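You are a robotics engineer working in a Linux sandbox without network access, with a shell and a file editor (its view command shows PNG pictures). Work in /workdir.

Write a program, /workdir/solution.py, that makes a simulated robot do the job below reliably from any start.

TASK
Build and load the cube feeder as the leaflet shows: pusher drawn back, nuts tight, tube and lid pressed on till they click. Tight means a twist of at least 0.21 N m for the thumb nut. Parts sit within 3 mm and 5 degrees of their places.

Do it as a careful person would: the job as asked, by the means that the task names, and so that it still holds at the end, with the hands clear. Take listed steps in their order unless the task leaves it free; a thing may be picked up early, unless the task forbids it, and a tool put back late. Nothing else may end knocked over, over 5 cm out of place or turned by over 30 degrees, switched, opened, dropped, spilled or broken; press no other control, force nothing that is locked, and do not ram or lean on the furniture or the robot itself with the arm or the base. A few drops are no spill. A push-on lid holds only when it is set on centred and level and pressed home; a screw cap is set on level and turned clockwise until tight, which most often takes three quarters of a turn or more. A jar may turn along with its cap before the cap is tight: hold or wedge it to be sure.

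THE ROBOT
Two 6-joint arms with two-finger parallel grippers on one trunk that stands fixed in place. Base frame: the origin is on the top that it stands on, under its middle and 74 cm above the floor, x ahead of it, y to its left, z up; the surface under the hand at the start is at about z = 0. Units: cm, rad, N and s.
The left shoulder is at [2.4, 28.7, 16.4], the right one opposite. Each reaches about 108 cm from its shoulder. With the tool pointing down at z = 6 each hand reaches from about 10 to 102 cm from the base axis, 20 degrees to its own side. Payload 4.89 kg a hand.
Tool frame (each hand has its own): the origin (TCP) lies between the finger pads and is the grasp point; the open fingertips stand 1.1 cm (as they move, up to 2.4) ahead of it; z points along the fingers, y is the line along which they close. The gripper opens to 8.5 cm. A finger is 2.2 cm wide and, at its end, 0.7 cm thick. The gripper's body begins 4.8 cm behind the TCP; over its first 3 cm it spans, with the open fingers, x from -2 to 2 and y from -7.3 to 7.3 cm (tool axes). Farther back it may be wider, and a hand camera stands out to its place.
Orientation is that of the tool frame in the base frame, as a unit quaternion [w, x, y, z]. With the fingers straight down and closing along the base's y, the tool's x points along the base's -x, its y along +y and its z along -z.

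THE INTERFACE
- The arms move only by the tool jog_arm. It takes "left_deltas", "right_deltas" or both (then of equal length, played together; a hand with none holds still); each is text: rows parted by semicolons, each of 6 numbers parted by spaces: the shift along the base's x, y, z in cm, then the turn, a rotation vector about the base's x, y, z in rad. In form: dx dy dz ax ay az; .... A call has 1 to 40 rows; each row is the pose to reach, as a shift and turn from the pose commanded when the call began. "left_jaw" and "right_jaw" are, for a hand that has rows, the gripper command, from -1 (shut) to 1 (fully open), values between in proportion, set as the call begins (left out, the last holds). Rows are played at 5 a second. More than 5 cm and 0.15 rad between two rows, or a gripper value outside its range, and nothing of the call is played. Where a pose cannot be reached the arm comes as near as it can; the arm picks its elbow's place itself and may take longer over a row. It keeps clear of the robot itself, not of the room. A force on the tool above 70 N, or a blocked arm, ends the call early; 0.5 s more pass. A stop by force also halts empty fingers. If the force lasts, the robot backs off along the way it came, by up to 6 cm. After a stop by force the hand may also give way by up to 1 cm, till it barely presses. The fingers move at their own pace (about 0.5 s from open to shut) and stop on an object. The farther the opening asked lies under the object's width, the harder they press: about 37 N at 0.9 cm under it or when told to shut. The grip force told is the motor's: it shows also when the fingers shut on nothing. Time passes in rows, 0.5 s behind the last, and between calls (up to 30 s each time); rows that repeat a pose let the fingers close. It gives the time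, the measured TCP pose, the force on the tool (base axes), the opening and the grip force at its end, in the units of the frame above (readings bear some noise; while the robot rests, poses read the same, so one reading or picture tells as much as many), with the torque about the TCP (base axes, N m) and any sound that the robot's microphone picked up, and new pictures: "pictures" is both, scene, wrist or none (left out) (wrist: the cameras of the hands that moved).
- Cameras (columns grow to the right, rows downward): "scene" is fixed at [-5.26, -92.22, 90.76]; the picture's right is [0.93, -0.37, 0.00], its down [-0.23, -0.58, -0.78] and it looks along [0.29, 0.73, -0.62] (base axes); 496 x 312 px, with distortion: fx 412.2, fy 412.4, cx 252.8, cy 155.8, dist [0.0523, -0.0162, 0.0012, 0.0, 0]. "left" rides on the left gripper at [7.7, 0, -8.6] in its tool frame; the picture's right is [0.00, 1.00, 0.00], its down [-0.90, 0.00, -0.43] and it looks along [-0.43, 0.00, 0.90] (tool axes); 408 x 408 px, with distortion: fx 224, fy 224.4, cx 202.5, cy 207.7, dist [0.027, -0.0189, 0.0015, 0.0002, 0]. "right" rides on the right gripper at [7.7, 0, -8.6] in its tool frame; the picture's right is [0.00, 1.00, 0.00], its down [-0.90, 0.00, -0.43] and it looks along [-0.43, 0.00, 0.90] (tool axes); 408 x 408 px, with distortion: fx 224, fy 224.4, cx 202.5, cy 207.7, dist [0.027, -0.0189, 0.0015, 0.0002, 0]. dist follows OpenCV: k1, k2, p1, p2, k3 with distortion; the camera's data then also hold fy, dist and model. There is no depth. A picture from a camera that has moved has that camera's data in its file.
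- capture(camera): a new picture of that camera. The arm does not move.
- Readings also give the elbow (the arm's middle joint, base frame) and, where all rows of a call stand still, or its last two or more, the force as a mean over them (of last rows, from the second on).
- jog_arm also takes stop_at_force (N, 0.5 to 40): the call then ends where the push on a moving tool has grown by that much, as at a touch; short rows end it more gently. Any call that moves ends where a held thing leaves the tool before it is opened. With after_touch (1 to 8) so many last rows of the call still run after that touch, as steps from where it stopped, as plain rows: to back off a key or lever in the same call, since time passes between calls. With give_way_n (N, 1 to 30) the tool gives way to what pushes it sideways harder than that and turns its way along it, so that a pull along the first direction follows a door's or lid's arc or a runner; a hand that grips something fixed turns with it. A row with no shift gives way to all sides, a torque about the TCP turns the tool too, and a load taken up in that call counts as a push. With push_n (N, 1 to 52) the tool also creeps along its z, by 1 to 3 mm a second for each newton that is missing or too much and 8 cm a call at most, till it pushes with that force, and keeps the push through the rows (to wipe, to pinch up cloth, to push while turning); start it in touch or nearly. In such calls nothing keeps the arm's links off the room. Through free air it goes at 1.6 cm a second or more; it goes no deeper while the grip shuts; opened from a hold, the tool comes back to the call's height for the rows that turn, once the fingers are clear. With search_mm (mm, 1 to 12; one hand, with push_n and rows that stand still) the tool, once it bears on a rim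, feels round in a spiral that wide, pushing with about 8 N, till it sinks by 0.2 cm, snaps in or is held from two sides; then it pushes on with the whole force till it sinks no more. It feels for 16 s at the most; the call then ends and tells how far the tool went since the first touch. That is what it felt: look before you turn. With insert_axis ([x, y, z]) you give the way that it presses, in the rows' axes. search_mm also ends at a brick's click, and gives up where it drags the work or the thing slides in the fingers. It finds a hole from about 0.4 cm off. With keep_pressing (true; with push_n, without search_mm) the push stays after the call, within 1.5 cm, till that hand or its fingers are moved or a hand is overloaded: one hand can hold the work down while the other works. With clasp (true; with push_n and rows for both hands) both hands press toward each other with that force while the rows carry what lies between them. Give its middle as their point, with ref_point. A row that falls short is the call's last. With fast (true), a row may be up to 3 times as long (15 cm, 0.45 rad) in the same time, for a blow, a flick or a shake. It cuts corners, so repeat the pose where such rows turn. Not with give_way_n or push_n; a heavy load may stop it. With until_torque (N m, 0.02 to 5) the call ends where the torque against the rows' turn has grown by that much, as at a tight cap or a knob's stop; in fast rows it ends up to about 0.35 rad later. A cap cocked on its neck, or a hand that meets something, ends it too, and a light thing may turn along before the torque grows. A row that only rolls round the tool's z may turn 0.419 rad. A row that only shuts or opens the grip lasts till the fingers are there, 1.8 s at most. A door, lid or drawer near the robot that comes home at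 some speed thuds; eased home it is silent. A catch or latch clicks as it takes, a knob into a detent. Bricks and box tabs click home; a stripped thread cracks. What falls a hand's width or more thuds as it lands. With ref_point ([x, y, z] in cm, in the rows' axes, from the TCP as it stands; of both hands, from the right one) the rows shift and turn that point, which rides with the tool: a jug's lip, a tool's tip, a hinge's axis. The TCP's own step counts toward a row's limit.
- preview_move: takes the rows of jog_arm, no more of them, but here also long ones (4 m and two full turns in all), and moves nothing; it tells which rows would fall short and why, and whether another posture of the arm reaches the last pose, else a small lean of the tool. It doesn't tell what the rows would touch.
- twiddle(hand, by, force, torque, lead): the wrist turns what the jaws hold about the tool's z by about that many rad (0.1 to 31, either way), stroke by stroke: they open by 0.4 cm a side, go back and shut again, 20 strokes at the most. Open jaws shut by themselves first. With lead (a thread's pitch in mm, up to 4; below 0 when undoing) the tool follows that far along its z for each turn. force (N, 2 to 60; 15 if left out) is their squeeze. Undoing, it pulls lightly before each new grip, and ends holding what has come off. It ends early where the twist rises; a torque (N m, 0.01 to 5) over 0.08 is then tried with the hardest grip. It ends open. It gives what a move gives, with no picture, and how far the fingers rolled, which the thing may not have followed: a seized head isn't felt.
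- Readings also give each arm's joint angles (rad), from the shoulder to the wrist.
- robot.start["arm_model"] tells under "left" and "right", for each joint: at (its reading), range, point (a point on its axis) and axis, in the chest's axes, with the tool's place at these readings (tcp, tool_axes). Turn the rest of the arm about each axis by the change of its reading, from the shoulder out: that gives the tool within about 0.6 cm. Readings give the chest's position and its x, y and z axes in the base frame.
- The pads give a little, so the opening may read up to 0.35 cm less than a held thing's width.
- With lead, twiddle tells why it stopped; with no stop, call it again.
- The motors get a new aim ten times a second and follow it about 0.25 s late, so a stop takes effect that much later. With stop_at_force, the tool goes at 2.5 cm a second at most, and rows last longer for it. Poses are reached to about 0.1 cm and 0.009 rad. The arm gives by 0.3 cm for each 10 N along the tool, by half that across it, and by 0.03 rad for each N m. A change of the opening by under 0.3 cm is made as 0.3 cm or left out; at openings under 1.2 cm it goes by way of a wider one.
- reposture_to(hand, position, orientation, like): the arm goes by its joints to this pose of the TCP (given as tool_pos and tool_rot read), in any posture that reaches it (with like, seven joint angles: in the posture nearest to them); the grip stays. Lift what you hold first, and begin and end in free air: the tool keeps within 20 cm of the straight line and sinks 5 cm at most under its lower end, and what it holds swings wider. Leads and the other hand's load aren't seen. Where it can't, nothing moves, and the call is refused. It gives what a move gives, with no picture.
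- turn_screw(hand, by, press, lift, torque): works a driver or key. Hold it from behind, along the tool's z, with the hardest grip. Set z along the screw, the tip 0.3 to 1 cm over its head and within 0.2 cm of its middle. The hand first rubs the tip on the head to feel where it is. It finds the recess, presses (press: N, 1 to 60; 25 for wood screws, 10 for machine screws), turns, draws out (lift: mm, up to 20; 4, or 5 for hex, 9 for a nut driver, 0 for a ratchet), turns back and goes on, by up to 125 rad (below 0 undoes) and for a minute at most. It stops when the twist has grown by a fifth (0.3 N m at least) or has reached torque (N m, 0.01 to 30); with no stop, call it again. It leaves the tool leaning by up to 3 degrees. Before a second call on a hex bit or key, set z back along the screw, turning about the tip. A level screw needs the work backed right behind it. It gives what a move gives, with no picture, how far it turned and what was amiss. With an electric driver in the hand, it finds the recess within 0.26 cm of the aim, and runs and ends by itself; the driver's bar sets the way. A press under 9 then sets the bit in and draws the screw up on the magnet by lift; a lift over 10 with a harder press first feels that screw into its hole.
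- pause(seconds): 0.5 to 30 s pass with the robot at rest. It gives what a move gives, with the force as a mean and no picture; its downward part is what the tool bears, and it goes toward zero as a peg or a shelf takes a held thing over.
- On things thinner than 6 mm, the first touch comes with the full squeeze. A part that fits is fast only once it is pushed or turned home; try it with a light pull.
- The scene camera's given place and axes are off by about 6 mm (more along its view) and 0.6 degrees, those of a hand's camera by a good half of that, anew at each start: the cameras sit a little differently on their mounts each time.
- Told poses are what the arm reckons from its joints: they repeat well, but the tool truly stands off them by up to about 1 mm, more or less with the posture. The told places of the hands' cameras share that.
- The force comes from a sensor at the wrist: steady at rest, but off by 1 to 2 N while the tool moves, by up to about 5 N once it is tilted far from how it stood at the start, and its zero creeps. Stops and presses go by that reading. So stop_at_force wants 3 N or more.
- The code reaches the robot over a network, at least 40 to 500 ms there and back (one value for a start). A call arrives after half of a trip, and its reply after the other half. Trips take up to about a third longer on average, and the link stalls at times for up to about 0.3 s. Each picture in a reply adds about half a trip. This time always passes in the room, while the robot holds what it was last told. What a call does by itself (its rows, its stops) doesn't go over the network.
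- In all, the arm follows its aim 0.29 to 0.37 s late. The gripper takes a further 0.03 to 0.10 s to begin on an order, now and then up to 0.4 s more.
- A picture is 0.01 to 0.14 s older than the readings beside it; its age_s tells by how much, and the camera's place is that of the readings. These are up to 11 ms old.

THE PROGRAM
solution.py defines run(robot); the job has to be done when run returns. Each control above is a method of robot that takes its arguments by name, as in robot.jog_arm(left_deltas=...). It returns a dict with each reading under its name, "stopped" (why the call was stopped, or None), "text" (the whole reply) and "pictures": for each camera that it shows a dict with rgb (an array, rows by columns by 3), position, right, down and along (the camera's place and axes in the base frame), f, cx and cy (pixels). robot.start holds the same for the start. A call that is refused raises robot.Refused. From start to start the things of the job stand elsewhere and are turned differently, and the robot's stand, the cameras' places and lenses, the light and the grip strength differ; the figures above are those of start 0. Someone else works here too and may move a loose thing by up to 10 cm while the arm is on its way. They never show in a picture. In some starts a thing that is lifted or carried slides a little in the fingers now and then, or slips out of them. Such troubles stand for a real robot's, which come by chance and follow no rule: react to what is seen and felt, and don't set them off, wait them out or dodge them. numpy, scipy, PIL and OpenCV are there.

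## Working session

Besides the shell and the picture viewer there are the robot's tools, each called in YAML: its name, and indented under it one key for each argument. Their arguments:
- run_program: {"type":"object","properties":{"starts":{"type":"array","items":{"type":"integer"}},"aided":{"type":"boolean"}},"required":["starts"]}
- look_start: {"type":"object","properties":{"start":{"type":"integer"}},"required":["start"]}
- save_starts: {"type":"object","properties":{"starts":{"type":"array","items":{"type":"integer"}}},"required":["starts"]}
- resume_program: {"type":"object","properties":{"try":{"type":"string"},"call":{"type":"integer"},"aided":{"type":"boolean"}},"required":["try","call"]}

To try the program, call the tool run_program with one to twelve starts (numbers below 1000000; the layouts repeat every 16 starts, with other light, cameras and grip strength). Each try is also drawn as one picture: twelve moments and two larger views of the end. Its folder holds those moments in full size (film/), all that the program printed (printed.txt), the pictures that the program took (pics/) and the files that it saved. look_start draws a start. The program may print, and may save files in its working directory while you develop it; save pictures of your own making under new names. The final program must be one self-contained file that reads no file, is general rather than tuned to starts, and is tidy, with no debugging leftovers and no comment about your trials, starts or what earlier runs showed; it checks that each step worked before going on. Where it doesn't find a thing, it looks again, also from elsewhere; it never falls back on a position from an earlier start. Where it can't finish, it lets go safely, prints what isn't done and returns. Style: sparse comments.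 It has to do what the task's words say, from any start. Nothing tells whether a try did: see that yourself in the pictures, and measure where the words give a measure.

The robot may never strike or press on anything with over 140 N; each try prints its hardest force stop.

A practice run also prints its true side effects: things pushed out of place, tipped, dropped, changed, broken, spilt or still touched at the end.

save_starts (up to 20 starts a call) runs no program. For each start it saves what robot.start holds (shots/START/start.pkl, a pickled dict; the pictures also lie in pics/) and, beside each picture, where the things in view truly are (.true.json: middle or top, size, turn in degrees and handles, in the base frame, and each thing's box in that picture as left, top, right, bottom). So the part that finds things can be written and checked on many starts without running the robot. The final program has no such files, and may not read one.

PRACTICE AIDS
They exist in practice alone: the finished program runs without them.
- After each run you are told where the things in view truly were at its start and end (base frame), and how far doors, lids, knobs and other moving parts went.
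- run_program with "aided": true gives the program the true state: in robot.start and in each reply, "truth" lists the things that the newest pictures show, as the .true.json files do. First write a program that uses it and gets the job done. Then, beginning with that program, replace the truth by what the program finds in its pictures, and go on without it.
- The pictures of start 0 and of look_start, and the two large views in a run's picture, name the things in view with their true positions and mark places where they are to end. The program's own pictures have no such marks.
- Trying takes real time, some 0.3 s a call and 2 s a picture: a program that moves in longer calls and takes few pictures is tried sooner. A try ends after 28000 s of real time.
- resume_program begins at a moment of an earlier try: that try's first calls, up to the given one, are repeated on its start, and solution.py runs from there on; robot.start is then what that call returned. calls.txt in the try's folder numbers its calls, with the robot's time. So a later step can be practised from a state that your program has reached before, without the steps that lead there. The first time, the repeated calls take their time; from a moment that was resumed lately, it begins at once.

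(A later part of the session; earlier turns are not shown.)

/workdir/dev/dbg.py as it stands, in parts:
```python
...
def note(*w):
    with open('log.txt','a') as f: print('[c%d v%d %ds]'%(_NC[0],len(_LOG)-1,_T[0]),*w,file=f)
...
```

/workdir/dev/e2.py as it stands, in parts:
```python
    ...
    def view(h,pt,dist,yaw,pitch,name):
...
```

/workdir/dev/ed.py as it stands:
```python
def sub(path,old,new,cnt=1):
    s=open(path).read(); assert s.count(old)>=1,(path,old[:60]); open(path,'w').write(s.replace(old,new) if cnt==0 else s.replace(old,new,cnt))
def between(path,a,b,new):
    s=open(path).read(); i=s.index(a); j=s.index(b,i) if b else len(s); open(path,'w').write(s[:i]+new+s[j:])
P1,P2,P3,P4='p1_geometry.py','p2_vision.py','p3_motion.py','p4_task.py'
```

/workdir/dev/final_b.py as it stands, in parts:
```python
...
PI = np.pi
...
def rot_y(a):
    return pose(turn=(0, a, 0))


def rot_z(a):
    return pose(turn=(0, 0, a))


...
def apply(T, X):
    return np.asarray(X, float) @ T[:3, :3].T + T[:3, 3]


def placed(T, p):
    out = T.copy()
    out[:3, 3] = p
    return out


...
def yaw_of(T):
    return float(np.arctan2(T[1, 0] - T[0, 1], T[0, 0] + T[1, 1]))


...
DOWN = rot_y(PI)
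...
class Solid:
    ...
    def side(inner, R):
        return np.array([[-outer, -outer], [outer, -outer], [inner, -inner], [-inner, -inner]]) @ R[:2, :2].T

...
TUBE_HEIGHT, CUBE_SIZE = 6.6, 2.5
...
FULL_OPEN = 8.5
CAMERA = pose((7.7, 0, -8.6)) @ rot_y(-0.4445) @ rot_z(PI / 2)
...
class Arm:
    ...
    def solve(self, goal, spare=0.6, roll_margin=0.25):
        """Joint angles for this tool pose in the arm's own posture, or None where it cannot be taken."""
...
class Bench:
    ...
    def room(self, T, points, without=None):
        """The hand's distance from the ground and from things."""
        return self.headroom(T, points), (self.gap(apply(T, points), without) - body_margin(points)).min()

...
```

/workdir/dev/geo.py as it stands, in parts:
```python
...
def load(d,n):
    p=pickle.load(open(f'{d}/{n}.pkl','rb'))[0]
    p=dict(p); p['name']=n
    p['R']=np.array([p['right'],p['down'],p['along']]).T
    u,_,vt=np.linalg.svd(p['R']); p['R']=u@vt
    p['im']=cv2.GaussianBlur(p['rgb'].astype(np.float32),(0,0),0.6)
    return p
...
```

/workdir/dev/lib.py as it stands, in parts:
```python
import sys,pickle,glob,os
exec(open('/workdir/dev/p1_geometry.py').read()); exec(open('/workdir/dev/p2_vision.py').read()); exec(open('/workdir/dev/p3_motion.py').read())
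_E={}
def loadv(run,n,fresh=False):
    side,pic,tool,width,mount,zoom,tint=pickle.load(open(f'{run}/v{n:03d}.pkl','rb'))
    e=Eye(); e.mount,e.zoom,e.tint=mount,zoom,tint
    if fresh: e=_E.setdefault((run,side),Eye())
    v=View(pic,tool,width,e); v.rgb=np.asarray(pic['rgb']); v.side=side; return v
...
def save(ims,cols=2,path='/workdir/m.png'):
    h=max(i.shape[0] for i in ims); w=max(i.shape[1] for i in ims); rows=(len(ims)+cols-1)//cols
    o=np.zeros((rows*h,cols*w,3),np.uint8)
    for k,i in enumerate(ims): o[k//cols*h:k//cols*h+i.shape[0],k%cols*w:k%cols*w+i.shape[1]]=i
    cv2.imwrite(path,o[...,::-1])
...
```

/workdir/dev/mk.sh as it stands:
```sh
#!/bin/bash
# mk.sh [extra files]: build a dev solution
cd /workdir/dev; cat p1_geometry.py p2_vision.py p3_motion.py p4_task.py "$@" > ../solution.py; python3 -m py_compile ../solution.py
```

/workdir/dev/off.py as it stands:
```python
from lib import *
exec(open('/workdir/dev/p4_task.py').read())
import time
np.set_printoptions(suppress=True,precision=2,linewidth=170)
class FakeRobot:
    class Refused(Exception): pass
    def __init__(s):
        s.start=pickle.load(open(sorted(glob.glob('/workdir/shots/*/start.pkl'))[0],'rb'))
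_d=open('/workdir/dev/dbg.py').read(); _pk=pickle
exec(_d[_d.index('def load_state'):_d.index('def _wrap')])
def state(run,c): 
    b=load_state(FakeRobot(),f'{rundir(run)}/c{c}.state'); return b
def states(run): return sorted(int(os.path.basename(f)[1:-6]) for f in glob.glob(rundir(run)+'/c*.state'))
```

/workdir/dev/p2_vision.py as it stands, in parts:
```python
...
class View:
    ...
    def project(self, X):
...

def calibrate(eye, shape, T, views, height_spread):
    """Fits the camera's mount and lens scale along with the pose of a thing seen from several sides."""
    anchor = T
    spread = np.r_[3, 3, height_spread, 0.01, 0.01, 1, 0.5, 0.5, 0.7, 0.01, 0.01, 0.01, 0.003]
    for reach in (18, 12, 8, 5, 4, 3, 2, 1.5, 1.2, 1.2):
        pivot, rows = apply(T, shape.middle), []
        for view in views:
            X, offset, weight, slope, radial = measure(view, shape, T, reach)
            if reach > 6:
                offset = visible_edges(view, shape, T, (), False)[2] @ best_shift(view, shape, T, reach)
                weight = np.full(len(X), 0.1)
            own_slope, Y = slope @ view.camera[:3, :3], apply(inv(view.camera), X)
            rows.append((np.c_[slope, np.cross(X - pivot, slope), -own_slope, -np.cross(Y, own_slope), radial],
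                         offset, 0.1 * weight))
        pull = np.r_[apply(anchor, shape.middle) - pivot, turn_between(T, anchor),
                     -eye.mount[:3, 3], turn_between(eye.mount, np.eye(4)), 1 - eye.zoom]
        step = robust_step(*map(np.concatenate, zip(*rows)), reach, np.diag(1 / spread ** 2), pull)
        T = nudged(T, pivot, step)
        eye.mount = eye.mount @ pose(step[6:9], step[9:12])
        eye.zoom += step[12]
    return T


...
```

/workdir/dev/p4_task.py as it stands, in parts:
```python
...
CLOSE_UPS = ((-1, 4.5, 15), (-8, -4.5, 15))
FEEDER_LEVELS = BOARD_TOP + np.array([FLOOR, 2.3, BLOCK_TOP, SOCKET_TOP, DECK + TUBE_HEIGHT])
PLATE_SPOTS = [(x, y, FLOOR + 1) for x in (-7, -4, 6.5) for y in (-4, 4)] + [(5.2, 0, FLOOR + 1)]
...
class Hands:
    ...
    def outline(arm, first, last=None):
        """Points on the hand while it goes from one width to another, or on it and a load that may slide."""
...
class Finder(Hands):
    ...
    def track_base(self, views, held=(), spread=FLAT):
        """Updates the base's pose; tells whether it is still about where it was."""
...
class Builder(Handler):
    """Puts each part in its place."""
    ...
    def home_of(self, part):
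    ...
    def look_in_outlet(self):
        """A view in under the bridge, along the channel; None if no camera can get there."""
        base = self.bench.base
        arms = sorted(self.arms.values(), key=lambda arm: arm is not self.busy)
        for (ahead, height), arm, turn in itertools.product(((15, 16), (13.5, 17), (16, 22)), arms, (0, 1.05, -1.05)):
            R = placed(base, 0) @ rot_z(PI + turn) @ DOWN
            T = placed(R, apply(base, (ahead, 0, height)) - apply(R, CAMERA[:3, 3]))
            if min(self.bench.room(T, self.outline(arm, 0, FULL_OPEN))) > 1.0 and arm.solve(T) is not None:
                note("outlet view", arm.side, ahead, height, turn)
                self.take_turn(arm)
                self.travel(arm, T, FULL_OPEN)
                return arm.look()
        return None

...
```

```bash
cd /workdir/dev; cat > t18.py <<'E'
from off import *
seen=pickle.load(open('seen.pkl','rb'))
for k in (7,11):
    b=state(*seen[k]); base=b.bench.base
    print(k,os.path.basename(seen[k][0]),seen[k][1],round(np.degrees(yaw_of(base))))
    for (ahead,height) in ((16,18),(16,20),(15,20),(14,20),(16,22),(15,22),(14.5,19)):
      for pitch in (0,0.25):
        row=[]
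        for turn in (0,1.05,-1.05,1.35,-1.35):
            R = placed(base, 0) @ rot_y(pitch) @ rot_z(PI + turn) @ DOWN
            T = placed(R, apply(base, (ahead, 0, height)) - apply(R, CAMERA[:3, 3]))
            row.append('%5.1f %s'%(min(b.bench.room(T,b.outline(b.busy,0,FULL_OPEN))),''.join(a.side[0] if a.solve(T) is not None else '-' for a in b.arms.values())))
        print('    ',ahead,height,pitch,' | '.join(row))
E
python3 t18.py
```

```text
7 030_start7 476 -5
     16 18 0  -0.7 lr |  -1.6 lr |  -2.9 lr |  -3.9 lr |  -5.1 lr
     16 18 0.25  -0.6 lr |  -1.6 lr |  -2.2 lr |  -3.3 lr |  -4.4 lr
     16 20 0   0.2 lr |  -0.7 lr |  -2.0 lr |  -3.0 lr |  -4.2 lr
     16 20 0.25   0.3 lr |  -0.7 lr |  -1.3 lr |  -2.4 lr |  -3.6 lr
     15 20 0   1.1 lr |   0.2 lr |  -1.1 lr |  -2.1 lr |  -3.3 lr
     15 20 0.25   0.5 lr |   0.2 lr |  -0.4 lr |  -1.5 lr |  -2.7 lr
     14 20 0   0.9 lr |   1.1 lr |  -0.2 lr |  -1.2 lr |  -2.4 lr
     14 20 0.25   0.3 lr |   1.1 lr |   0.5 lr |  -0.6 lr |  -1.8 lr
     16 22 0   1.1 lr |   0.2 lr |  -1.1 lr |  -2.1 lr |  -3.3 lr
     16 22 0.25   1.2 lr |   0.2 lr |  -0.4 lr |  -1.5 lr |  -2.7 lr
     15 22 0   1.3 lr |   1.1 lr |  -0.2 lr |  -1.2 lr |  -2.4 lr
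     15 22 0.25   2.0 lr |   1.1 lr |   0.5 lr |  -0.6 lr |  -1.8 lr
     14.5 19 0   0.8 lr |   0.2 lr |  -1.1 lr |  -2.1 lr |  -3.3 lr
     14.5 19 0.25   0.1 lr |   0.2 lr |  -0.4 lr |  -1.5 lr |  -2.7 lr
11 037_start203 335 -170
     16 18 0   1.3 -- |   1.8 -- |   2.2 -- |   2.2 -- |   2.2 --
     16 18 0.25   0.8 -- |   1.2 -- |   1.2 -- |   2.2 -- |   2.2 --
     16 20 0   1.7 -- |   2.2 -- |   2.2 -- |   2.2 -- |   2.2 --
     16 20 0.25   0.9 -- |   2.2 -- |   2.2 -- |   2.2 -- |   2.2 --
     15 20 0   1.3 lr |   1.6 -- |   1.5 -r |   2.2 -- |   2.2 -r
     15 20 0.25   0.5 -r |   1.4 -- |   1.4 -r |   2.2 -- |   2.2 -r
     14 20 0   0.8 lr |   1.2 -- |   1.2 -r |   2.2 -- |   2.2 -r
     14 20 0.25   0.3 -r |   1.4 -- |   1.4 -r |   2.2 -- |   2.2 -r
     16 22 0   2.2 -- |   2.2 -- |   2.2 -- |   2.2 -- |   2.2 --
     16 22 0.25   2.2 -- |   2.2 -- |   2.2 -- |   2.2 -- |   2.2 --
     15 22 0   1.3 lr |   2.2 -- |   2.2 -r |   2.2 -- |   2.2 -r
     15 22 0.25   2.0 -r |   2.2 -- |   2.2 -r |   2.2 -- |   2.2 -r
     14.5 19 0   0.8 lr |   1.2 -- |   1.2 -r |   2.2 -- |   2.2 -r
     14.5 19 0.25   0.0 -r |   1.0 -- |   1.0 -r |   2.2 -- |   2.2 -r
```

```bash
cd /workdir/dev; python3 - <<'E'
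from ed import *
P2='/workdir/dev/p2_vision.py'
sub(P4,"itertools.product(((15, 16), (13.5, 17), (16, 22)), arms, (0, 1.05, -1.05))","itertools.product(OUTLET_VIEWS, (0, 1.05, -1.05), arms)")
sub(P4,"for (ahead, height), arm, turn in","for (ahead, height), turn, arm in")
sub(P4,"FEEDER_LEVELS =","OUTLET_VIEWS = ((16, 18), (15, 20), (15, 22), (14, 21))\nFEEDER_LEVELS =")
sub(P2,'''def calibrate(eye,''','''def foot_misfit(view, T):
    """How far ahead of T and turned the red cube lies, by the foot of its front face; None if that does not show."""
    xs, ys = np.arange(-0.8, 2.0, 0.02), np.arange(-0.9, 0.91, 0.1)
    floor = np.array([(CUBE_SIZE / 2 + x, y, 0) for y in ys for x in xs])
    uv = view.project(apply(T, floor)).reshape(len(ys), -1, 2).astype(np.float32)
    redness = cv2.remap(view.image @ np.float32((1, -1, 0)), uv, None, cv2.INTER_LINEAR)
    redness -= np.median(redness[:, -20:])
    if redness.max(1).min() < 12:
        return None
    feet = [xs[np.flatnonzero(row > row.max() / 2)[-1]] for row in redness]
    slope, ahead = np.polyfit(ys, feet, 1)
    note("foot", round(ahead, 2), round(np.degrees(-slope), 1), redness.max(1).min().round(), np.round(feet[::3], 2))
    return ahead, -slope


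def calibrate(eye,''')
E
cat > x9.py <<'E'

_cc=Builder.confirm_cube
def _cc2(self,arm,part):
    _cc(self,arm,part)
    v=self.look_in_outlet()
    if v is not None and self.track_base([v]):
        note('OUTLET',part.name,foot_misfit(v,self.home_of(self.parts['red cube'])))
        _pk.dump((v.n,self.bench.base),open('outlet%d.pkl'%v.n,'wb'))
Builder.confirm_cube=_cc2
E
./mk.sh dbg.py x1.py x9.py
```

```text
(no output)
```

run_program:
  starts: [118,119,120,121,123,124,130,133]

```text
start 118: the program ran to its end; ended at 786 s after 394 calls; force stops 0; side effects: none; picture: runs/046_start118/film.png
truly, at the start (base frame, cm): feeder base middle [32.9, 1.0, 3.8], turned 5.0 degrees; pusher middle [33.6, 28.5, 3.3], turned 94.0 degrees; bridge plate middle [23.9, 23.3, 2.1], turned 99.0 degrees; test cube middle [28.9, -28.3, 2.5], turned -95.0 degrees; test cube middle [44.7, -20.8, 2.5], turned -63.0 degrees; test cube middle [27.8, -22.2, 2.5], turned -162.0 degrees; thumb nut middle [34.6, 11.2, 2.0], turned -107.0 degrees; thumb nut middle [18.3, 4.0, 1.4], turned -103.0 degrees; cube tube middle [29.5, -10.4, 4.5], turned -91.0 degrees; tube lid middle [21.2, -12.2, 2.5], turned -19.0 degrees; blue plug middle [49.2, 37.7, 0.7], turned -15.0 degrees; blue plug middle [45.7, 37.7, 0.7], turned -176.0 degrees; green plug middle [42.2, 37.7, 0.7], turned -5.0 degrees; green plug middle [38.7, 37.7, 0.7], turned -64.0 degrees; white plug middle [35.2, 37.7, 0.7], turned -5.0 degrees; feeder leaflet middle [58.0, 0.0, 13.3], turned -90.0 degrees
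truly, at the end (base frame, cm): feeder base middle [32.9, 1.1, 3.8], turned 5.0 degrees; pusher middle [29.0, 0.7, 4.7], turned 5.0 degrees; bridge plate middle [34.0, 1.1, 5.8], turned 5.0 degrees; test cube middle [33.9, 1.1, 6.0], turned -85.0 degrees; test cube middle [34.1, 1.0, 8.4], turned -174.0 degrees; thumb nut middle [33.7, 5.2, 6.4], turned 74.0 degrees; thumb nut middle [34.4, -2.8, 6.4], turned -103.0 degrees; cube tube middle [34.0, 1.1, 9.0], turned -84.0 degrees; tube lid middle [34.0, 1.1, 12.8], turned 5.0 degrees; green plug middle [38.7, 37.7, 0.7], turned -64.0 degrees; green plug middle [42.2, 37.7, 0.7], turned -5.0 degrees; green lead middle [40.5, 49.5, 0.2]; white plug middle [35.2, 37.7, 0.7], turned -5.0 degrees; blue plug middle [45.7, 37.7, 0.7], turned -176.0 degrees; white lead middle [33.5, 49.5, 0.2]; white plug middle [31.7, 37.7, 0.7], turned -64.0 degrees
The feeder is built and loaded.

start 119: the program ran to its end; ended at 837 s after 403 calls; force stops 0; side effects: none; picture: runs/046_start119/film.png
truly, at the start (base frame, cm): feeder base middle [42.4, -5.4, 3.8], turned -5.0 degrees; pusher middle [42.4, 21.8, 3.7], turned 83.0 degrees; bridge plate middle [23.5, 1.5, 2.0], turned 175.0 degrees; test cube middle [22.1, -30.2, 1.3], turned -3.0 degrees; test cube middle [34.8, -22.6, 2.5], turned 73.0 degrees; test cube middle [28.3, -11.6, 2.5], turned -170.0 degrees; thumb nut middle [27.7, 25.5, 0.8], turned 50.0 degrees; thumb nut middle [36.2, 26.4, 0.8], turned -37.0 degrees; cube tube middle [47.2, -17.4, 4.5], turned -42.0 degrees; tube lid middle [43.7, -31.8, 2.5], turned -146.0 degrees; feeder leaflet middle [62.7, -5.4, 13.3], turned -90.0 degrees; blue plug middle [54.2, 32.7, 0.7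], turned -15.0 degrees; blue plug middle [50.8, 32.7, 0.7], turned -176.0 degrees; green plug middle [47.2, 32.7, 0.7], turned -5.0 degrees; green plug middle [43.7, 32.7, 0.7], turned -64.0 degrees; feeder kit board middle [37.0, -5.0, 0.6], turned -90.0 degrees
truly, at the end (base frame, cm): feeder base middle [42.4, -5.3, 3.8], turned -5.0 degrees; pusher middle [38.5, -4.9, 4.7], turned -5.0 degrees; bridge plate middle [43.6, -5.4, 5.8], turned 175.0 degrees; test cube middle [43.8, -5.3, 3.5], turned -6.0 degrees; test cube middle [43.6, -5.5, 6.0], turned 85.0 degrees; test cube middle [43.5, -5.3, 8.4], turned 175.0 degrees; thumb nut middle [44.0, -1.4, 6.4], turned 11.0 degrees; thumb nut middle [43.3, -9.4, 6.4], turned -20.0 degrees; cube tube middle [43.6, -5.4, 9.0], turned -5.0 degrees; tube lid middle [43.6, -5.4, 12.8], turned 175.0 degrees; white lead middle [38.5, 44.5, 0.2]; green lead middle [45.5, 44.5, 0.2]; red lead middle [31.5, 44.5, 0.2]; white plug middle [40.2, 32.7, 0.7], turned -5.0 degrees; white plug middle [36.7, 32.7, 0.7], turned -64.0 degrees; green plug middle [43.7, 32.7, 0.7], turned -64.0 degrees
Setback: the first nut has slid in the fingers.
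Setback: the tube has moved.
Setback: the red cube lies askew before the pusher.
The feeder is built and loaded.

start 120: the program ran to its end; ended at 883 s after 372 calls; force stops 0; side effects: none; picture: runs/046_start120/film.png
truly, at the start (base frame, cm): feeder base middle [33.5, 0.4, 3.8], turned -19.0 degrees; pusher middle [32.9, 32.8, 1.4], turned 161.0 degrees; bridge plate middle [45.8, 26.3, 2.1], turned 68.0 degrees; test cube middle [36.5, -26.7, 2.5], turned -135.0 degrees; test cube middle [34.0, -14.5, 2.5], turned -98.0 degrees; test cube middle [49.6, -26.7, 2.5], turned 72.0 degrees; thumb nut middle [23.1, 21.7, 1.3], turned -74.0 degrees; thumb nut middle [45.2, 16.5, 2.0], turned 75.0 degrees; cube tube middle [49.2, -8.2, 4.5], turned -175.0 degrees; tube lid middle [23.2, -21.8, 2.3], turned -59.0 degrees; feeder leaflet middle [63.3, 1.2, 13.3], turned -91.0 degrees; blue plug middle [54.2, 37.7, 0.7], turned -15.0 degrees; blue plug middle [50.8, 37.7, 0.7], turned -176.0 degrees; green plug middle [47.2, 37.7, 0.7], turned -5.0 degrees; green plug middle [43.8, 37.7, 0.7], turned -64.0 degrees; blue lead middle [52.5, 49.5, 0.2]
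truly, at the end (base frame, cm): feeder base middle [33.4, 0.4, 3.8], turned -19.0 degrees; pusher middle [29.8, 1.7, 4.7], turned -19.0 degrees; bridge plate middle [34.5, 0.1, 5.8], turned 161.0 degrees; test cube middle [34.4, 0.1, 3.5], turned 161.0 degrees; test cube middle [34.7, 0.2, 6.0], turned -108.0 degrees; thumb nut middle [33.3, -3.7, 6.4], turned -126.0 degrees; thumb nut middle [35.9, 3.8, 6.4], turned 27.0 degrees; cube tube middle [34.5, 0.1, 9.0], turned 162.0 degrees; tube lid middle [34.5, 0.1, 12.8], turned -108.0 degrees; green t-shirt middle [34.0, -54.3, 2.5], its own corners (two of the hem, then the upper outer ends) [[37.8, -55.8, 0.2], [33.7, -50.9, 3.9], [31.8, -43.6, 1.8], [39.2, -64.8, 0.1]], the middle of its top edge [22.1, -49.0, 0.5], 23% lying open; white plug middle [40.2, 37.7, 0.7], turned -4.0 degrees; white plug middle [36.8, 37.7, 0.7], turned -167.0 degrees; green plug middle [43.8, 37.7, 0.7], turned -64.0 degrees; white lead middle [38.5, 49.5, 0.2]; green lead middle [45.5, 49.4, 0.2]; red plug middle [33.2, 37.7, 0.7], turned -4.0 degrees
The feeder is built and loaded.

start 121: the program ran to its end; ended at 718 s after 343 calls; force stops 0; side effects: none; picture: runs/046_start121/film.png
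truly, at the start (base frame, cm): feeder base middle [37.0, -5.0, 3.8], turned -90.0 degrees; pusher middle [37.7, 25.8, 3.2], turned 83.0 degrees; bridge plate middle [35.5, 11.0, 2.1], turned 148.0 degrees; test cube middle [48.4, -27.2, 2.5], turned 175.0 degrees; test cube middle [36.4, -22.4, 2.5], turned 88.0 degrees; test cube middle [28.8, -27.8, 2.5], turned -169.0 degrees; thumb nut middle [27.8, -4.1, 2.0], turned -48.0 degrees; thumb nut middle [45.1, 14.4, 2.0], turned -131.0 degrees; cube tube middle [47.9, -18.7, 4.5], turned -8.0 degrees; tube lid middle [22.6, -12.5, 2.1], turned -180.0 degrees; feeder leaflet middle [62.5, -5.6, 13.3], turned -92.0 degrees; blue plug middle [54.2, 32.7, 0.7], turned -15.0 degrees; blue plug middle [50.8, 32.7, 0.7], turned -176.0 degrees; green plug middle [47.2, 32.7, 0.7], turned -5.0 degrees; green plug middle [43.8, 32.7, 0.7], turned -64.0 degrees; feeder kit board middle [37.0, -5.0, 0.6], turned -90.0 degrees
truly, at the end (base frame, cm): feeder base middle [37.0, -5.0, 3.8], turned -90.0 degrees; pusher middle [37.0, -1.1, 4.7], turned -90.0 degrees; bridge plate middle [36.9, -6.2, 5.8], turned -90.0 degrees; test cube middle [36.8, -6.1, 5.9], turned 90.0 degrees; test cube middle [36.9, -6.2, 8.4], turned -177.0 degrees; thumb nut middle [33.0, -6.2, 6.4], turned -108.0 degrees; thumb nut middle [41.0, -6.2, 6.4], turned 162.0 degrees; cube tube middle [36.9, -6.2, 9.0], turned -1.0 degrees; tube lid middle [36.9, -6.2, 12.8], turned 179.0 degrees; white lead middle [38.5, 44.4, 0.2]; green lead middle [45.5, 44.4, 0.2]; red lead middle [31.5, 44.5, 0.2]; white plug middle [40.2, 32.7, 0.7], turned -5.0 degrees; white plug middle [36.8, 32.7, 0.7], turned -64.0 degrees; green plug middle [43.8, 32.7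, 0.7], turned -64.0 degrees; green t-shirt middle [34.0, -59.3, 2.5], its own corners (two of the hem, then the upper outer ends) [[37.8, -60.8, 0.2], [33.7, -55.9, 3.9], [31.8, -48.6, 1.8], [39.2, -69.8, 0.1]], the middle of its top edge [22.1, -54.0, 0.5], 23% lying open
The feeder is built and loaded.

start 123: the program ran to its end; ended at 743 s after 395 calls; force stops 0; side effects: none; picture: runs/046_start123/film.png
truly, at the start (base frame, cm): feeder base middle [24.2, -2.1, 3.7], turned -170.0 degrees; pusher middle [35.0, 10.0, 3.7], turned 139.0 degrees; bridge plate middle [33.3, 22.9, 2.1], turned 159.0 degrees; test cube middle [40.4, -36.2, 1.3], turned -26.0 degrees; test cube middle [37.7, -16.5, 2.5], turned -175.0 degrees; test cube middle [24.1, -29.8, 2.5], turned 170.0 degrees; thumb nut middle [41.6, 24.0, 1.0], turned 71.0 degrees; thumb nut middle [39.1, 1.8, 2.0], turned -179.0 degrees; cube tube middle [44.7, -4.9, 4.5], turned 82.0 degrees; tube lid middle [38.2, -27.8, 2.5], turned -95.0 degrees; feeder leaflet middle [58.2, -5.1, 13.3], turned -90.0 degrees; blue plug middle [49.2, 32.7, 0.7], turned -15.0 degrees; blue plug middle [45.8, 32.7, 0.7], turned -176.0 degrees; green plug middle [42.2, 32.7, 0.7], turned -5.0 degrees; green plug middle [38.8, 32.7, 0.7], turned -64.0 degrees; white plug middle [35.2, 32.7, 0.7], turned -5.0 degrees
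truly, at the end (base frame, cm): feeder base middle [24.3, -2.0, 3.7], turned -170.0 degrees; pusher middle [28.0, -1.3, 4.7], turned -170.0 degrees; bridge plate middle [23.1, -2.1, 5.7], turned -170.0 degrees; test cube middle [23.0, -2.0, 5.8], turned -170.0 degrees; test cube middle [23.0, -2.3, 8.3], turned -170.0 degrees; thumb nut middle [22.4, 1.8, 6.3], turned 25.0 degrees; thumb nut middle [23.7, -6.1, 6.3], turned 54.0 degrees; cube tube middle [23.0, -2.1, 8.9], turned 100.0 degrees; tube lid middle [23.0, -2.1, 12.7], turned -80.0 degrees; green t-shirt middle [29.0, -59.3, 2.5], its own corners (two of the hem, then the upper outer ends) [[32.8, -60.8, 0.2], [28.7, -55.9, 3.9], [26.8, -48.6, 1.8], [34.2, -69.8, 0.1]], the middle of its top edge [17.1, -54.0, 0.5], 23% lying open
Setback: the left arm was stopped: stopped in row 5 (left hand): the held thing left the tool; the commanded pose is now the measured one.
The feeder is built and loaded.

start 124: the program ran to its end; ended at 807 s after 361 calls; force stops 0; side effects: none; picture: runs/046_start124/film.png
truly, at the start (base frame, cm): feeder base middle [40.2, -2.0, 3.8], turned 146.0 degrees; pusher middle [45.3, 22.2, 3.7], turned 123.0 degrees; bridge plate middle [27.1, 27.7, 2.1], turned -118.0 degrees; test cube middle [20.1, -12.8, 1.3], turned -139.0 degrees; test cube middle [41.7, -20.0, 2.5], turned 111.0 degrees; test cube middle [24.7, -3.9, 2.5], turned -77.0 degrees; thumb nut middle [26.9, 7.8, 2.0], turned 13.0 degrees; thumb nut middle [44.9, 13.7, 2.0], turned -167.0 degrees; cube tube middle [47.3, -15.5, 4.5], turned 160.0 degrees; tube lid middle [35.6, -26.0, 2.5], turned 18.0 degrees; feeder leaflet middle [62.4, 0.7, 13.3], turned -89.0 degrees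; blue plug middle [54.2, 37.7, 0.7], turned -15.0 degrees; blue plug middle [50.8, 37.7, 0.7], turned -176.0 degrees; green plug middle [47.2, 37.7, 0.7], turned -5.0 degrees; feeder kit board middle [37.0, 0.0, 0.6], turned -90.0 degrees; green plug middle [43.8, 37.7, 0.7], turned -64.0 degrees
truly, at the end (base frame, cm): feeder base middle [40.3, -1.9, 3.8], turned 146.0 degrees; pusher middle [43.4, -4.2, 4.7], turned 146.0 degrees; bridge plate middle [39.3, -1.3, 5.8], turned -34.0 degrees; test cube middle [39.3, -1.5, 6.0], turned 57.0 degrees; test cube middle [39.4, -1.3, 8.4], turned -125.0 degrees; thumb nut middle [37.0, -4.6, 6.4], turned -17.0 degrees; thumb nut middle [41.5, 2.0, 6.4], turned 162.0 degrees; cube tube middle [39.3, -1.3, 9.0], turned 146.0 degrees; green t-shirt middle [34.0, -54.3, 2.5], its own corners (two of the hem, then the upper outer ends) [[37.8, -55.8, 0.2], [33.7, -50.9, 3.9], [31.8, -43.6, 1.8], [39.2, -64.8, 0.1]], the middle of its top edge [22.1, -49.0, 0.5], 23% lying open
Setback: the pusher has moved.
Setback: the red cube lies askew before the pusher.
The feeder is built and loaded.

start 130: the program ran to its end; ended at 774 s after 354 calls; force stops 0; side effects: none; picture: runs/046_start130/film.png
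truly, at the start (base frame, cm): feeder base middle [28.7, -5.6, 3.8], turned 26.0 degrees; pusher middle [44.4, 22.0, 3.7], turned -37.0 degrees; bridge plate middle [26.4, 18.2, 2.1], turned 23.0 degrees; test cube middle [47.9, -30.5, 2.5], turned -106.0 degrees; test cube middle [38.4, -20.6, 2.5], turned -61.0 degrees; test cube middle [40.7, -28.7, 2.5], turned 106.0 degrees; thumb nut middle [40.7, 15.1, 2.0], turned -73.0 degrees; thumb nut middle [34.8, 12.5, 2.0], turned -64.0 degrees; cube tube middle [46.8, -8.3, 4.5], turned -3.0 degrees; tube lid middle [23.5, -19.5, 2.2], turned 138.0 degrees; feeder leaflet middle [63.0, -5.0, 13.3], turned -90.0 degrees; blue plug middle [50.8, 32.7, 0.7], turned -176.0 degrees; blue plug middle [54.2, 32.7, 0.7], turned -15.0 degrees; green plug middle [47.2, 32.7, 0.7], turned -5.0 degrees; green plug middle [43.8, 32.7, 0.7], turned -64.0 degrees; white plug middle [40.2, 32.7, 0.7], turned -5.0 degrees
truly, at the end (base frame, cm): feeder base middle [28.7, -5.6, 3.8], turned 27.0 degrees; pusher middle [25.2, -7.4, 4.7], turned 27.0 degrees; bridge plate middle [29.7, -5.2, 5.8], turned 27.0 degrees; test cube middle [29.8, -5.1, 3.5], turned -63.0 degrees; test cube middle [29.8, -5.2, 5.9], turned -63.0 degrees; test cube middle [29.9, -5.2, 8.4], turned 117.0 degrees; thumb nut middle [31.5, -8.7, 6.4], turned -141.0 degrees; thumb nut middle [27.9, -1.5, 6.4], turned -159.0 degrees; cube tube middle [29.7, -5.2, 9.0], turned 27.0 degrees; tube lid middle [29.7, -5.2, 12.8], turned -154.0 degrees; white lead middle [38.5, 44.4, 0.2]; green lead middle [45.5, 44.4, 0.2]; white plug middle [40.2, 32.7, 0.7], turned -5.0 degrees; white plug middle [36.8, 32.7, 0.7], turned -64.0 degrees; green plug middle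 [43.8, 32.7, 0.7], turned -64.0 degrees; green t-shirt middle [34.0, -59.3, 2.5], its own corners (two of the hem, then the upper outer ends) [[37.8, -60.8, 0.2], [33.7, -55.9, 3.9], [31.8, -48.6, 1.8], [39.2, -69.8, 0.1]], the middle of its top edge [22.1, -54.0, 0.5], 23% lying open
The feeder is built and loaded.

start 133: the program ran to its end; ended at 802 s after 408 calls; force stops 0; side effects: none; picture: runs/046_start133/film.png
truly, at the start (base frame, cm): feeder base middle [37.0, -15.0, 3.8], turned -90.0 degrees; pusher middle [39.6, 7.2, 3.7], turned -127.0 degrees; bridge plate middle [30.2, 16.1, 0.9], turned 96.0 degrees; test cube middle [31.9, -42.8, 2.5], turned -92.0 degrees; test cube middle [48.2, -11.5, 2.5], turned -63.0 degrees; test cube middle [44.0, -42.1, 2.5], turned 25.0 degrees; thumb nut middle [25.9, -4.8, 2.0], turned 16.0 degrees; thumb nut middle [22.2, 7.2, 1.5], turned 94.0 degrees; cube tube middle [46.8, -2.8, 4.5], turned -85.0 degrees; tube lid middle [50.1, -42.0, 2.2], turned 100.0 degrees; blue plug middle [54.2, 22.7, 0.7], turned -15.0 degrees; blue plug middle [50.8, 22.7, 0.7], turned -176.0 degrees; green plug middle [47.2, 22.7, 0.7], turned -5.0 degrees; green plug middle [43.7, 22.7, 0.7], turned -64.0 degrees; feeder leaflet middle [63.0, -14.2, 13.3], turned -91.0 degrees; white plug middle [40.2, 22.7, 0.7], turned -5.0 degrees
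truly, at the end (base frame, cm): feeder base middle [37.0, -15.0, 3.8], turned -90.0 degrees; pusher middle [37.0, -11.1, 4.7], turned -90.0 degrees; bridge plate middle [37.0, -16.1, 5.8], turned 90.0 degrees; test cube middle [37.2, -16.1, 3.5], turned -90.0 degrees; test cube middle [37.0, -16.2, 6.0], turned 0.0 degrees; test cube middle [37.0, -16.2, 8.4], turned 0.0 degrees; thumb nut middle [41.0, -16.2, 6.4], turned -45.0 degrees; thumb nut middle [33.0, -16.1, 6.4], turned 103.0 degrees; cube tube middle [37.0, -16.1, 9.0], turned -90.0 degrees; tube lid middle [37.0, -16.1, 12.8], turned 90.0 degrees; white lead middle [38.5, 34.5, 0.2]; green lead middle [45.5, 34.5, 0.2]; red lead middle [31.5, 34.5, 0.2]; blue lead middle [52.5, 34.5, 0.2]; yellow lead middle [24.5, 34.4, 0.2]; white plug middle [40.2, 22.7, 0.7], turned -5.0 degrees
The feeder is built and loaded.
```

```bash
cd /workdir; for r in runs/046_*; do echo == $r; grep -h "misfit\|outlet view\|foot\|OUTLET\|TROUBLE" $r/log.txt | grep -v OUTLET | cut -c1-150; done; cd dev; python3 - <<'E'
from off import *
ims=[]
for r in sorted(glob.glob('/workdir/runs/046_*')):
    for f in sorted(glob.glob(r+'/outlet*.pkl'),key=lambda f:int(f.split('outlet')[1][:-4])):
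        n,B=pickle.load(open(f,'rb')); v=loadv(r,n)
        c=v.project(apply(B,(2.45,0,1)))[0].astype(int)
        im=cv2.resize(v.rgb[c[1]-24:c[1]+24,c[0]-28:c[0]+28],None,fx=4,fy=4,interpolation=cv2.INTER_CUBIC)
        im=(255*(im/255.)**0.6).astype(np.uint8); cv2.putText(im,r[-3:],(2,12),0,0.45,(255,255,0),1); ims.append(im)
save(ims,6)
E
```

```text
== runs/046_start118
[c301 v65 615s] misfit 2.02 [-0.09 -0.02] -0.4
[c301 v65 615s] outlet view right 16 18 0
[c303 v66 622s] foot -0.12 -2.5 30.0 [-0.18 -0.14 -0.12 -0.1  -0.14 -0.1  -0.06]
[c328 v73 664s] outlet view right 16 18 0
[c330 v74 671s] foot -0.11 0.6 29.0 [-0.08 -0.12 -0.08 -0.1  -0.12 -0.14 -0.08]
[c360 v81 717s] outlet view right 16 18 0
[c362 v82 724s] foot -0.05 0.2 30.0 [-0.06 -0.06 -0.02 -0.04 -0.06 -0.06 -0.06]
== runs/046_start119
[c113 v36 243s] TROUBLE Trouble('the first nut has slid in the fingers')
[c215 v55 495s] TROUBLE Trouble('the tube has moved')
[c285 v75 612s] misfit 2.64 [ 0.1  -0.03] -4.5
[c285 v75 612s] TROUBLE Trouble('the red cube lies askew before the pusher')
[c312 v83 664s] misfit 1.67 [ 0.23 -0.03] -1.4
[c312 v83 664s] outlet view left 15 20 0
[c314 v84 671s] foot 0.18 -1.5 23.0 [0.12 0.14 0.2  0.22 0.2  0.18 0.18]
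[c343 v91 718s] outlet view right 15 20 0
[c345 v92 725s] foot 0.18 -1.1 26.0 [0.16 0.18 0.18 0.2  0.2  0.18 0.2 ]
[c370 v99 767s] outlet view right 15 20 0
[c372 v100 773s] foot 0.15 -2.4 27.0 [0.1  0.12 0.12 0.18 0.2  0.18 0.14]
== runs/046_start120
[c268 v65 664s] misfit 2.03 [-0.07  0.03] 0.2
[c268 v65 664s] outlet view right 16 18 0
[c270 v66 671s] foot -0.15 -0.4 27.0 [-0.18 -0.18 -0.14 -0.14 -0.16 -0.14 -0.18]
[c294 v73 717s] outlet view right 16 18 0
[c296 v74 724s] foot -0.18 -0.6 29.0 [-0.22 -0.16 -0.18 -0.18 -0.2  -0.18 -0.18]
[c323 v81 776s] outlet view right 16 18 0
[c325 v82 783s] foot -0.19 0.5 30.0 [-0.2  -0.18 -0.18 -0.18 -0.16 -0.22 -0.2 ]
== runs/046_start121
[c244 v61 542s] misfit 2.36 [-0.1   0.06] -3.4
[c244 v61 542s] outlet view right 16 18 0
[c246 v62 546s] foot -0.16 -2.5 23.0 [-0.2  -0.18 -0.18 -0.16 -0.16 -0.14 -0.12]
[c270 v69 584s] outlet view right 16 18 0
[c272 v70 588s] foot -0.12 -1.8 28.0 [-0.18 -0.14 -0.12 -0.1  -0.1  -0.12 -0.1 ]
[c297 v77 627s] outlet view right 16 18 0
[c299 v78 632s] foot -0.11 -2.9 29.0 [-0.14 -0.14 -0.16 -0.1  -0.08 -0.1  -0.08]
== runs/046_start123
[c68 v24 159s] TROUBLE Trouble('the left arm was stopped: stopped in row 5 (left hand): the held thing left the tool; the commanded pose is now the me
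[c287 v71 579s] misfit 2.14 [ 0.13 -0.09] 0.8
[c287 v71 579s] outlet view right 15 20 0
[c289 v72 581s] foot 0.05 -0.1 55.0 [0.06 0.06 0.04 0.06 0.04 0.06 0.06]
[c314 v79 616s] outlet view right 15 20 0
[c316 v80 619s] foot 0.04 0.5 50.0 [0.06 0.04 0.04 0.04 0.04 0.04 0.04]
[c359 v91 684s] outlet view right 15 20 0
[c361 v92 687s] foot 0.19 0.0 59.0 [0.2  0.18 0.18 0.2  0.2  0.18 0.18]
== runs/046_start124
[c39 v17 116s] TROUBLE Trouble('the pusher has moved')
[c241 v61 578s] misfit 1.75 [-0.01 -0.16] -7.8
[c241 v61 578s] TROUBLE Trouble('the red cube lies askew before the pusher')
[c269 v69 631s] misfit 1.7 [ 0.19 -0.15] 0.1
[c269 v69 631s] outlet view right 16 18 0
[c271 v70 636s] foot 0.06 -0.8 41.0 [0.04 0.04 0.04 0.08 0.08 0.06 0.06]
[c298 v77 684s] outlet view right 16 18 0
[c300 v78 688s] foot 0.08 0.5 35.0 [0.06 0.1  0.1  0.08 0.1  0.06 0.04]
[c328 v85 737s] outlet view right 16 18 0
[c330 v86 741s] foot 0.04 -0.9 39.0 [0.02 0.   0.06 0.06 0.06 0.02 0.04]
== runs/046_start130
[c244 v57 546s] misfit 2.18 [ 0.13 -0.07] 0.4
[c244 v57 546s] outlet view left 16 18 0
[c247 v58 557s] foot 0.08 -1.1 35.0 [0.02 0.06 0.1  0.1  0.1  0.08 0.06]
[c272 v65 603s] outlet view left 16 18 0
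[c275 v66 614s] foot -0.05 0.5 32.0 [-0.12 -0.04 -0.02 -0.04 -0.04 -0.08 -0.1 ]
[c304 v73 665s] outlet view left 16 18 0
[c307 v74 676s] foot 0.02 0.2 35.0 [0.   0.02 0.04 0.04 0.   0.02 0.02]
== runs/046_start133
[c301 v65 611s] misfit 2.22 [-0.06  0.1 ] -0.6
[c301 v65 611s] outlet view right 16 18 0
[c303 v66 616s] foot -0.14 -1.5 27.0 [-0.18 -0.16 -0.14 -0.14 -0.12 -0.12 -0.12]
[c333 v73 665s] outlet view left 16 18 0
[c335 v74 670s] foot -0.13 0.5 27.0 [-0.1  -0.14 -0.14 -0.14 -0.12 -0.14 -0.14]
[c360 v81 714s] outlet view right 16 18 0
[c362 v82 718s] foot -0.09 -0.1 27.0 [-0.1  -0.1  -0.1  -0.08 -0.1  -0.1  -0.08]
```

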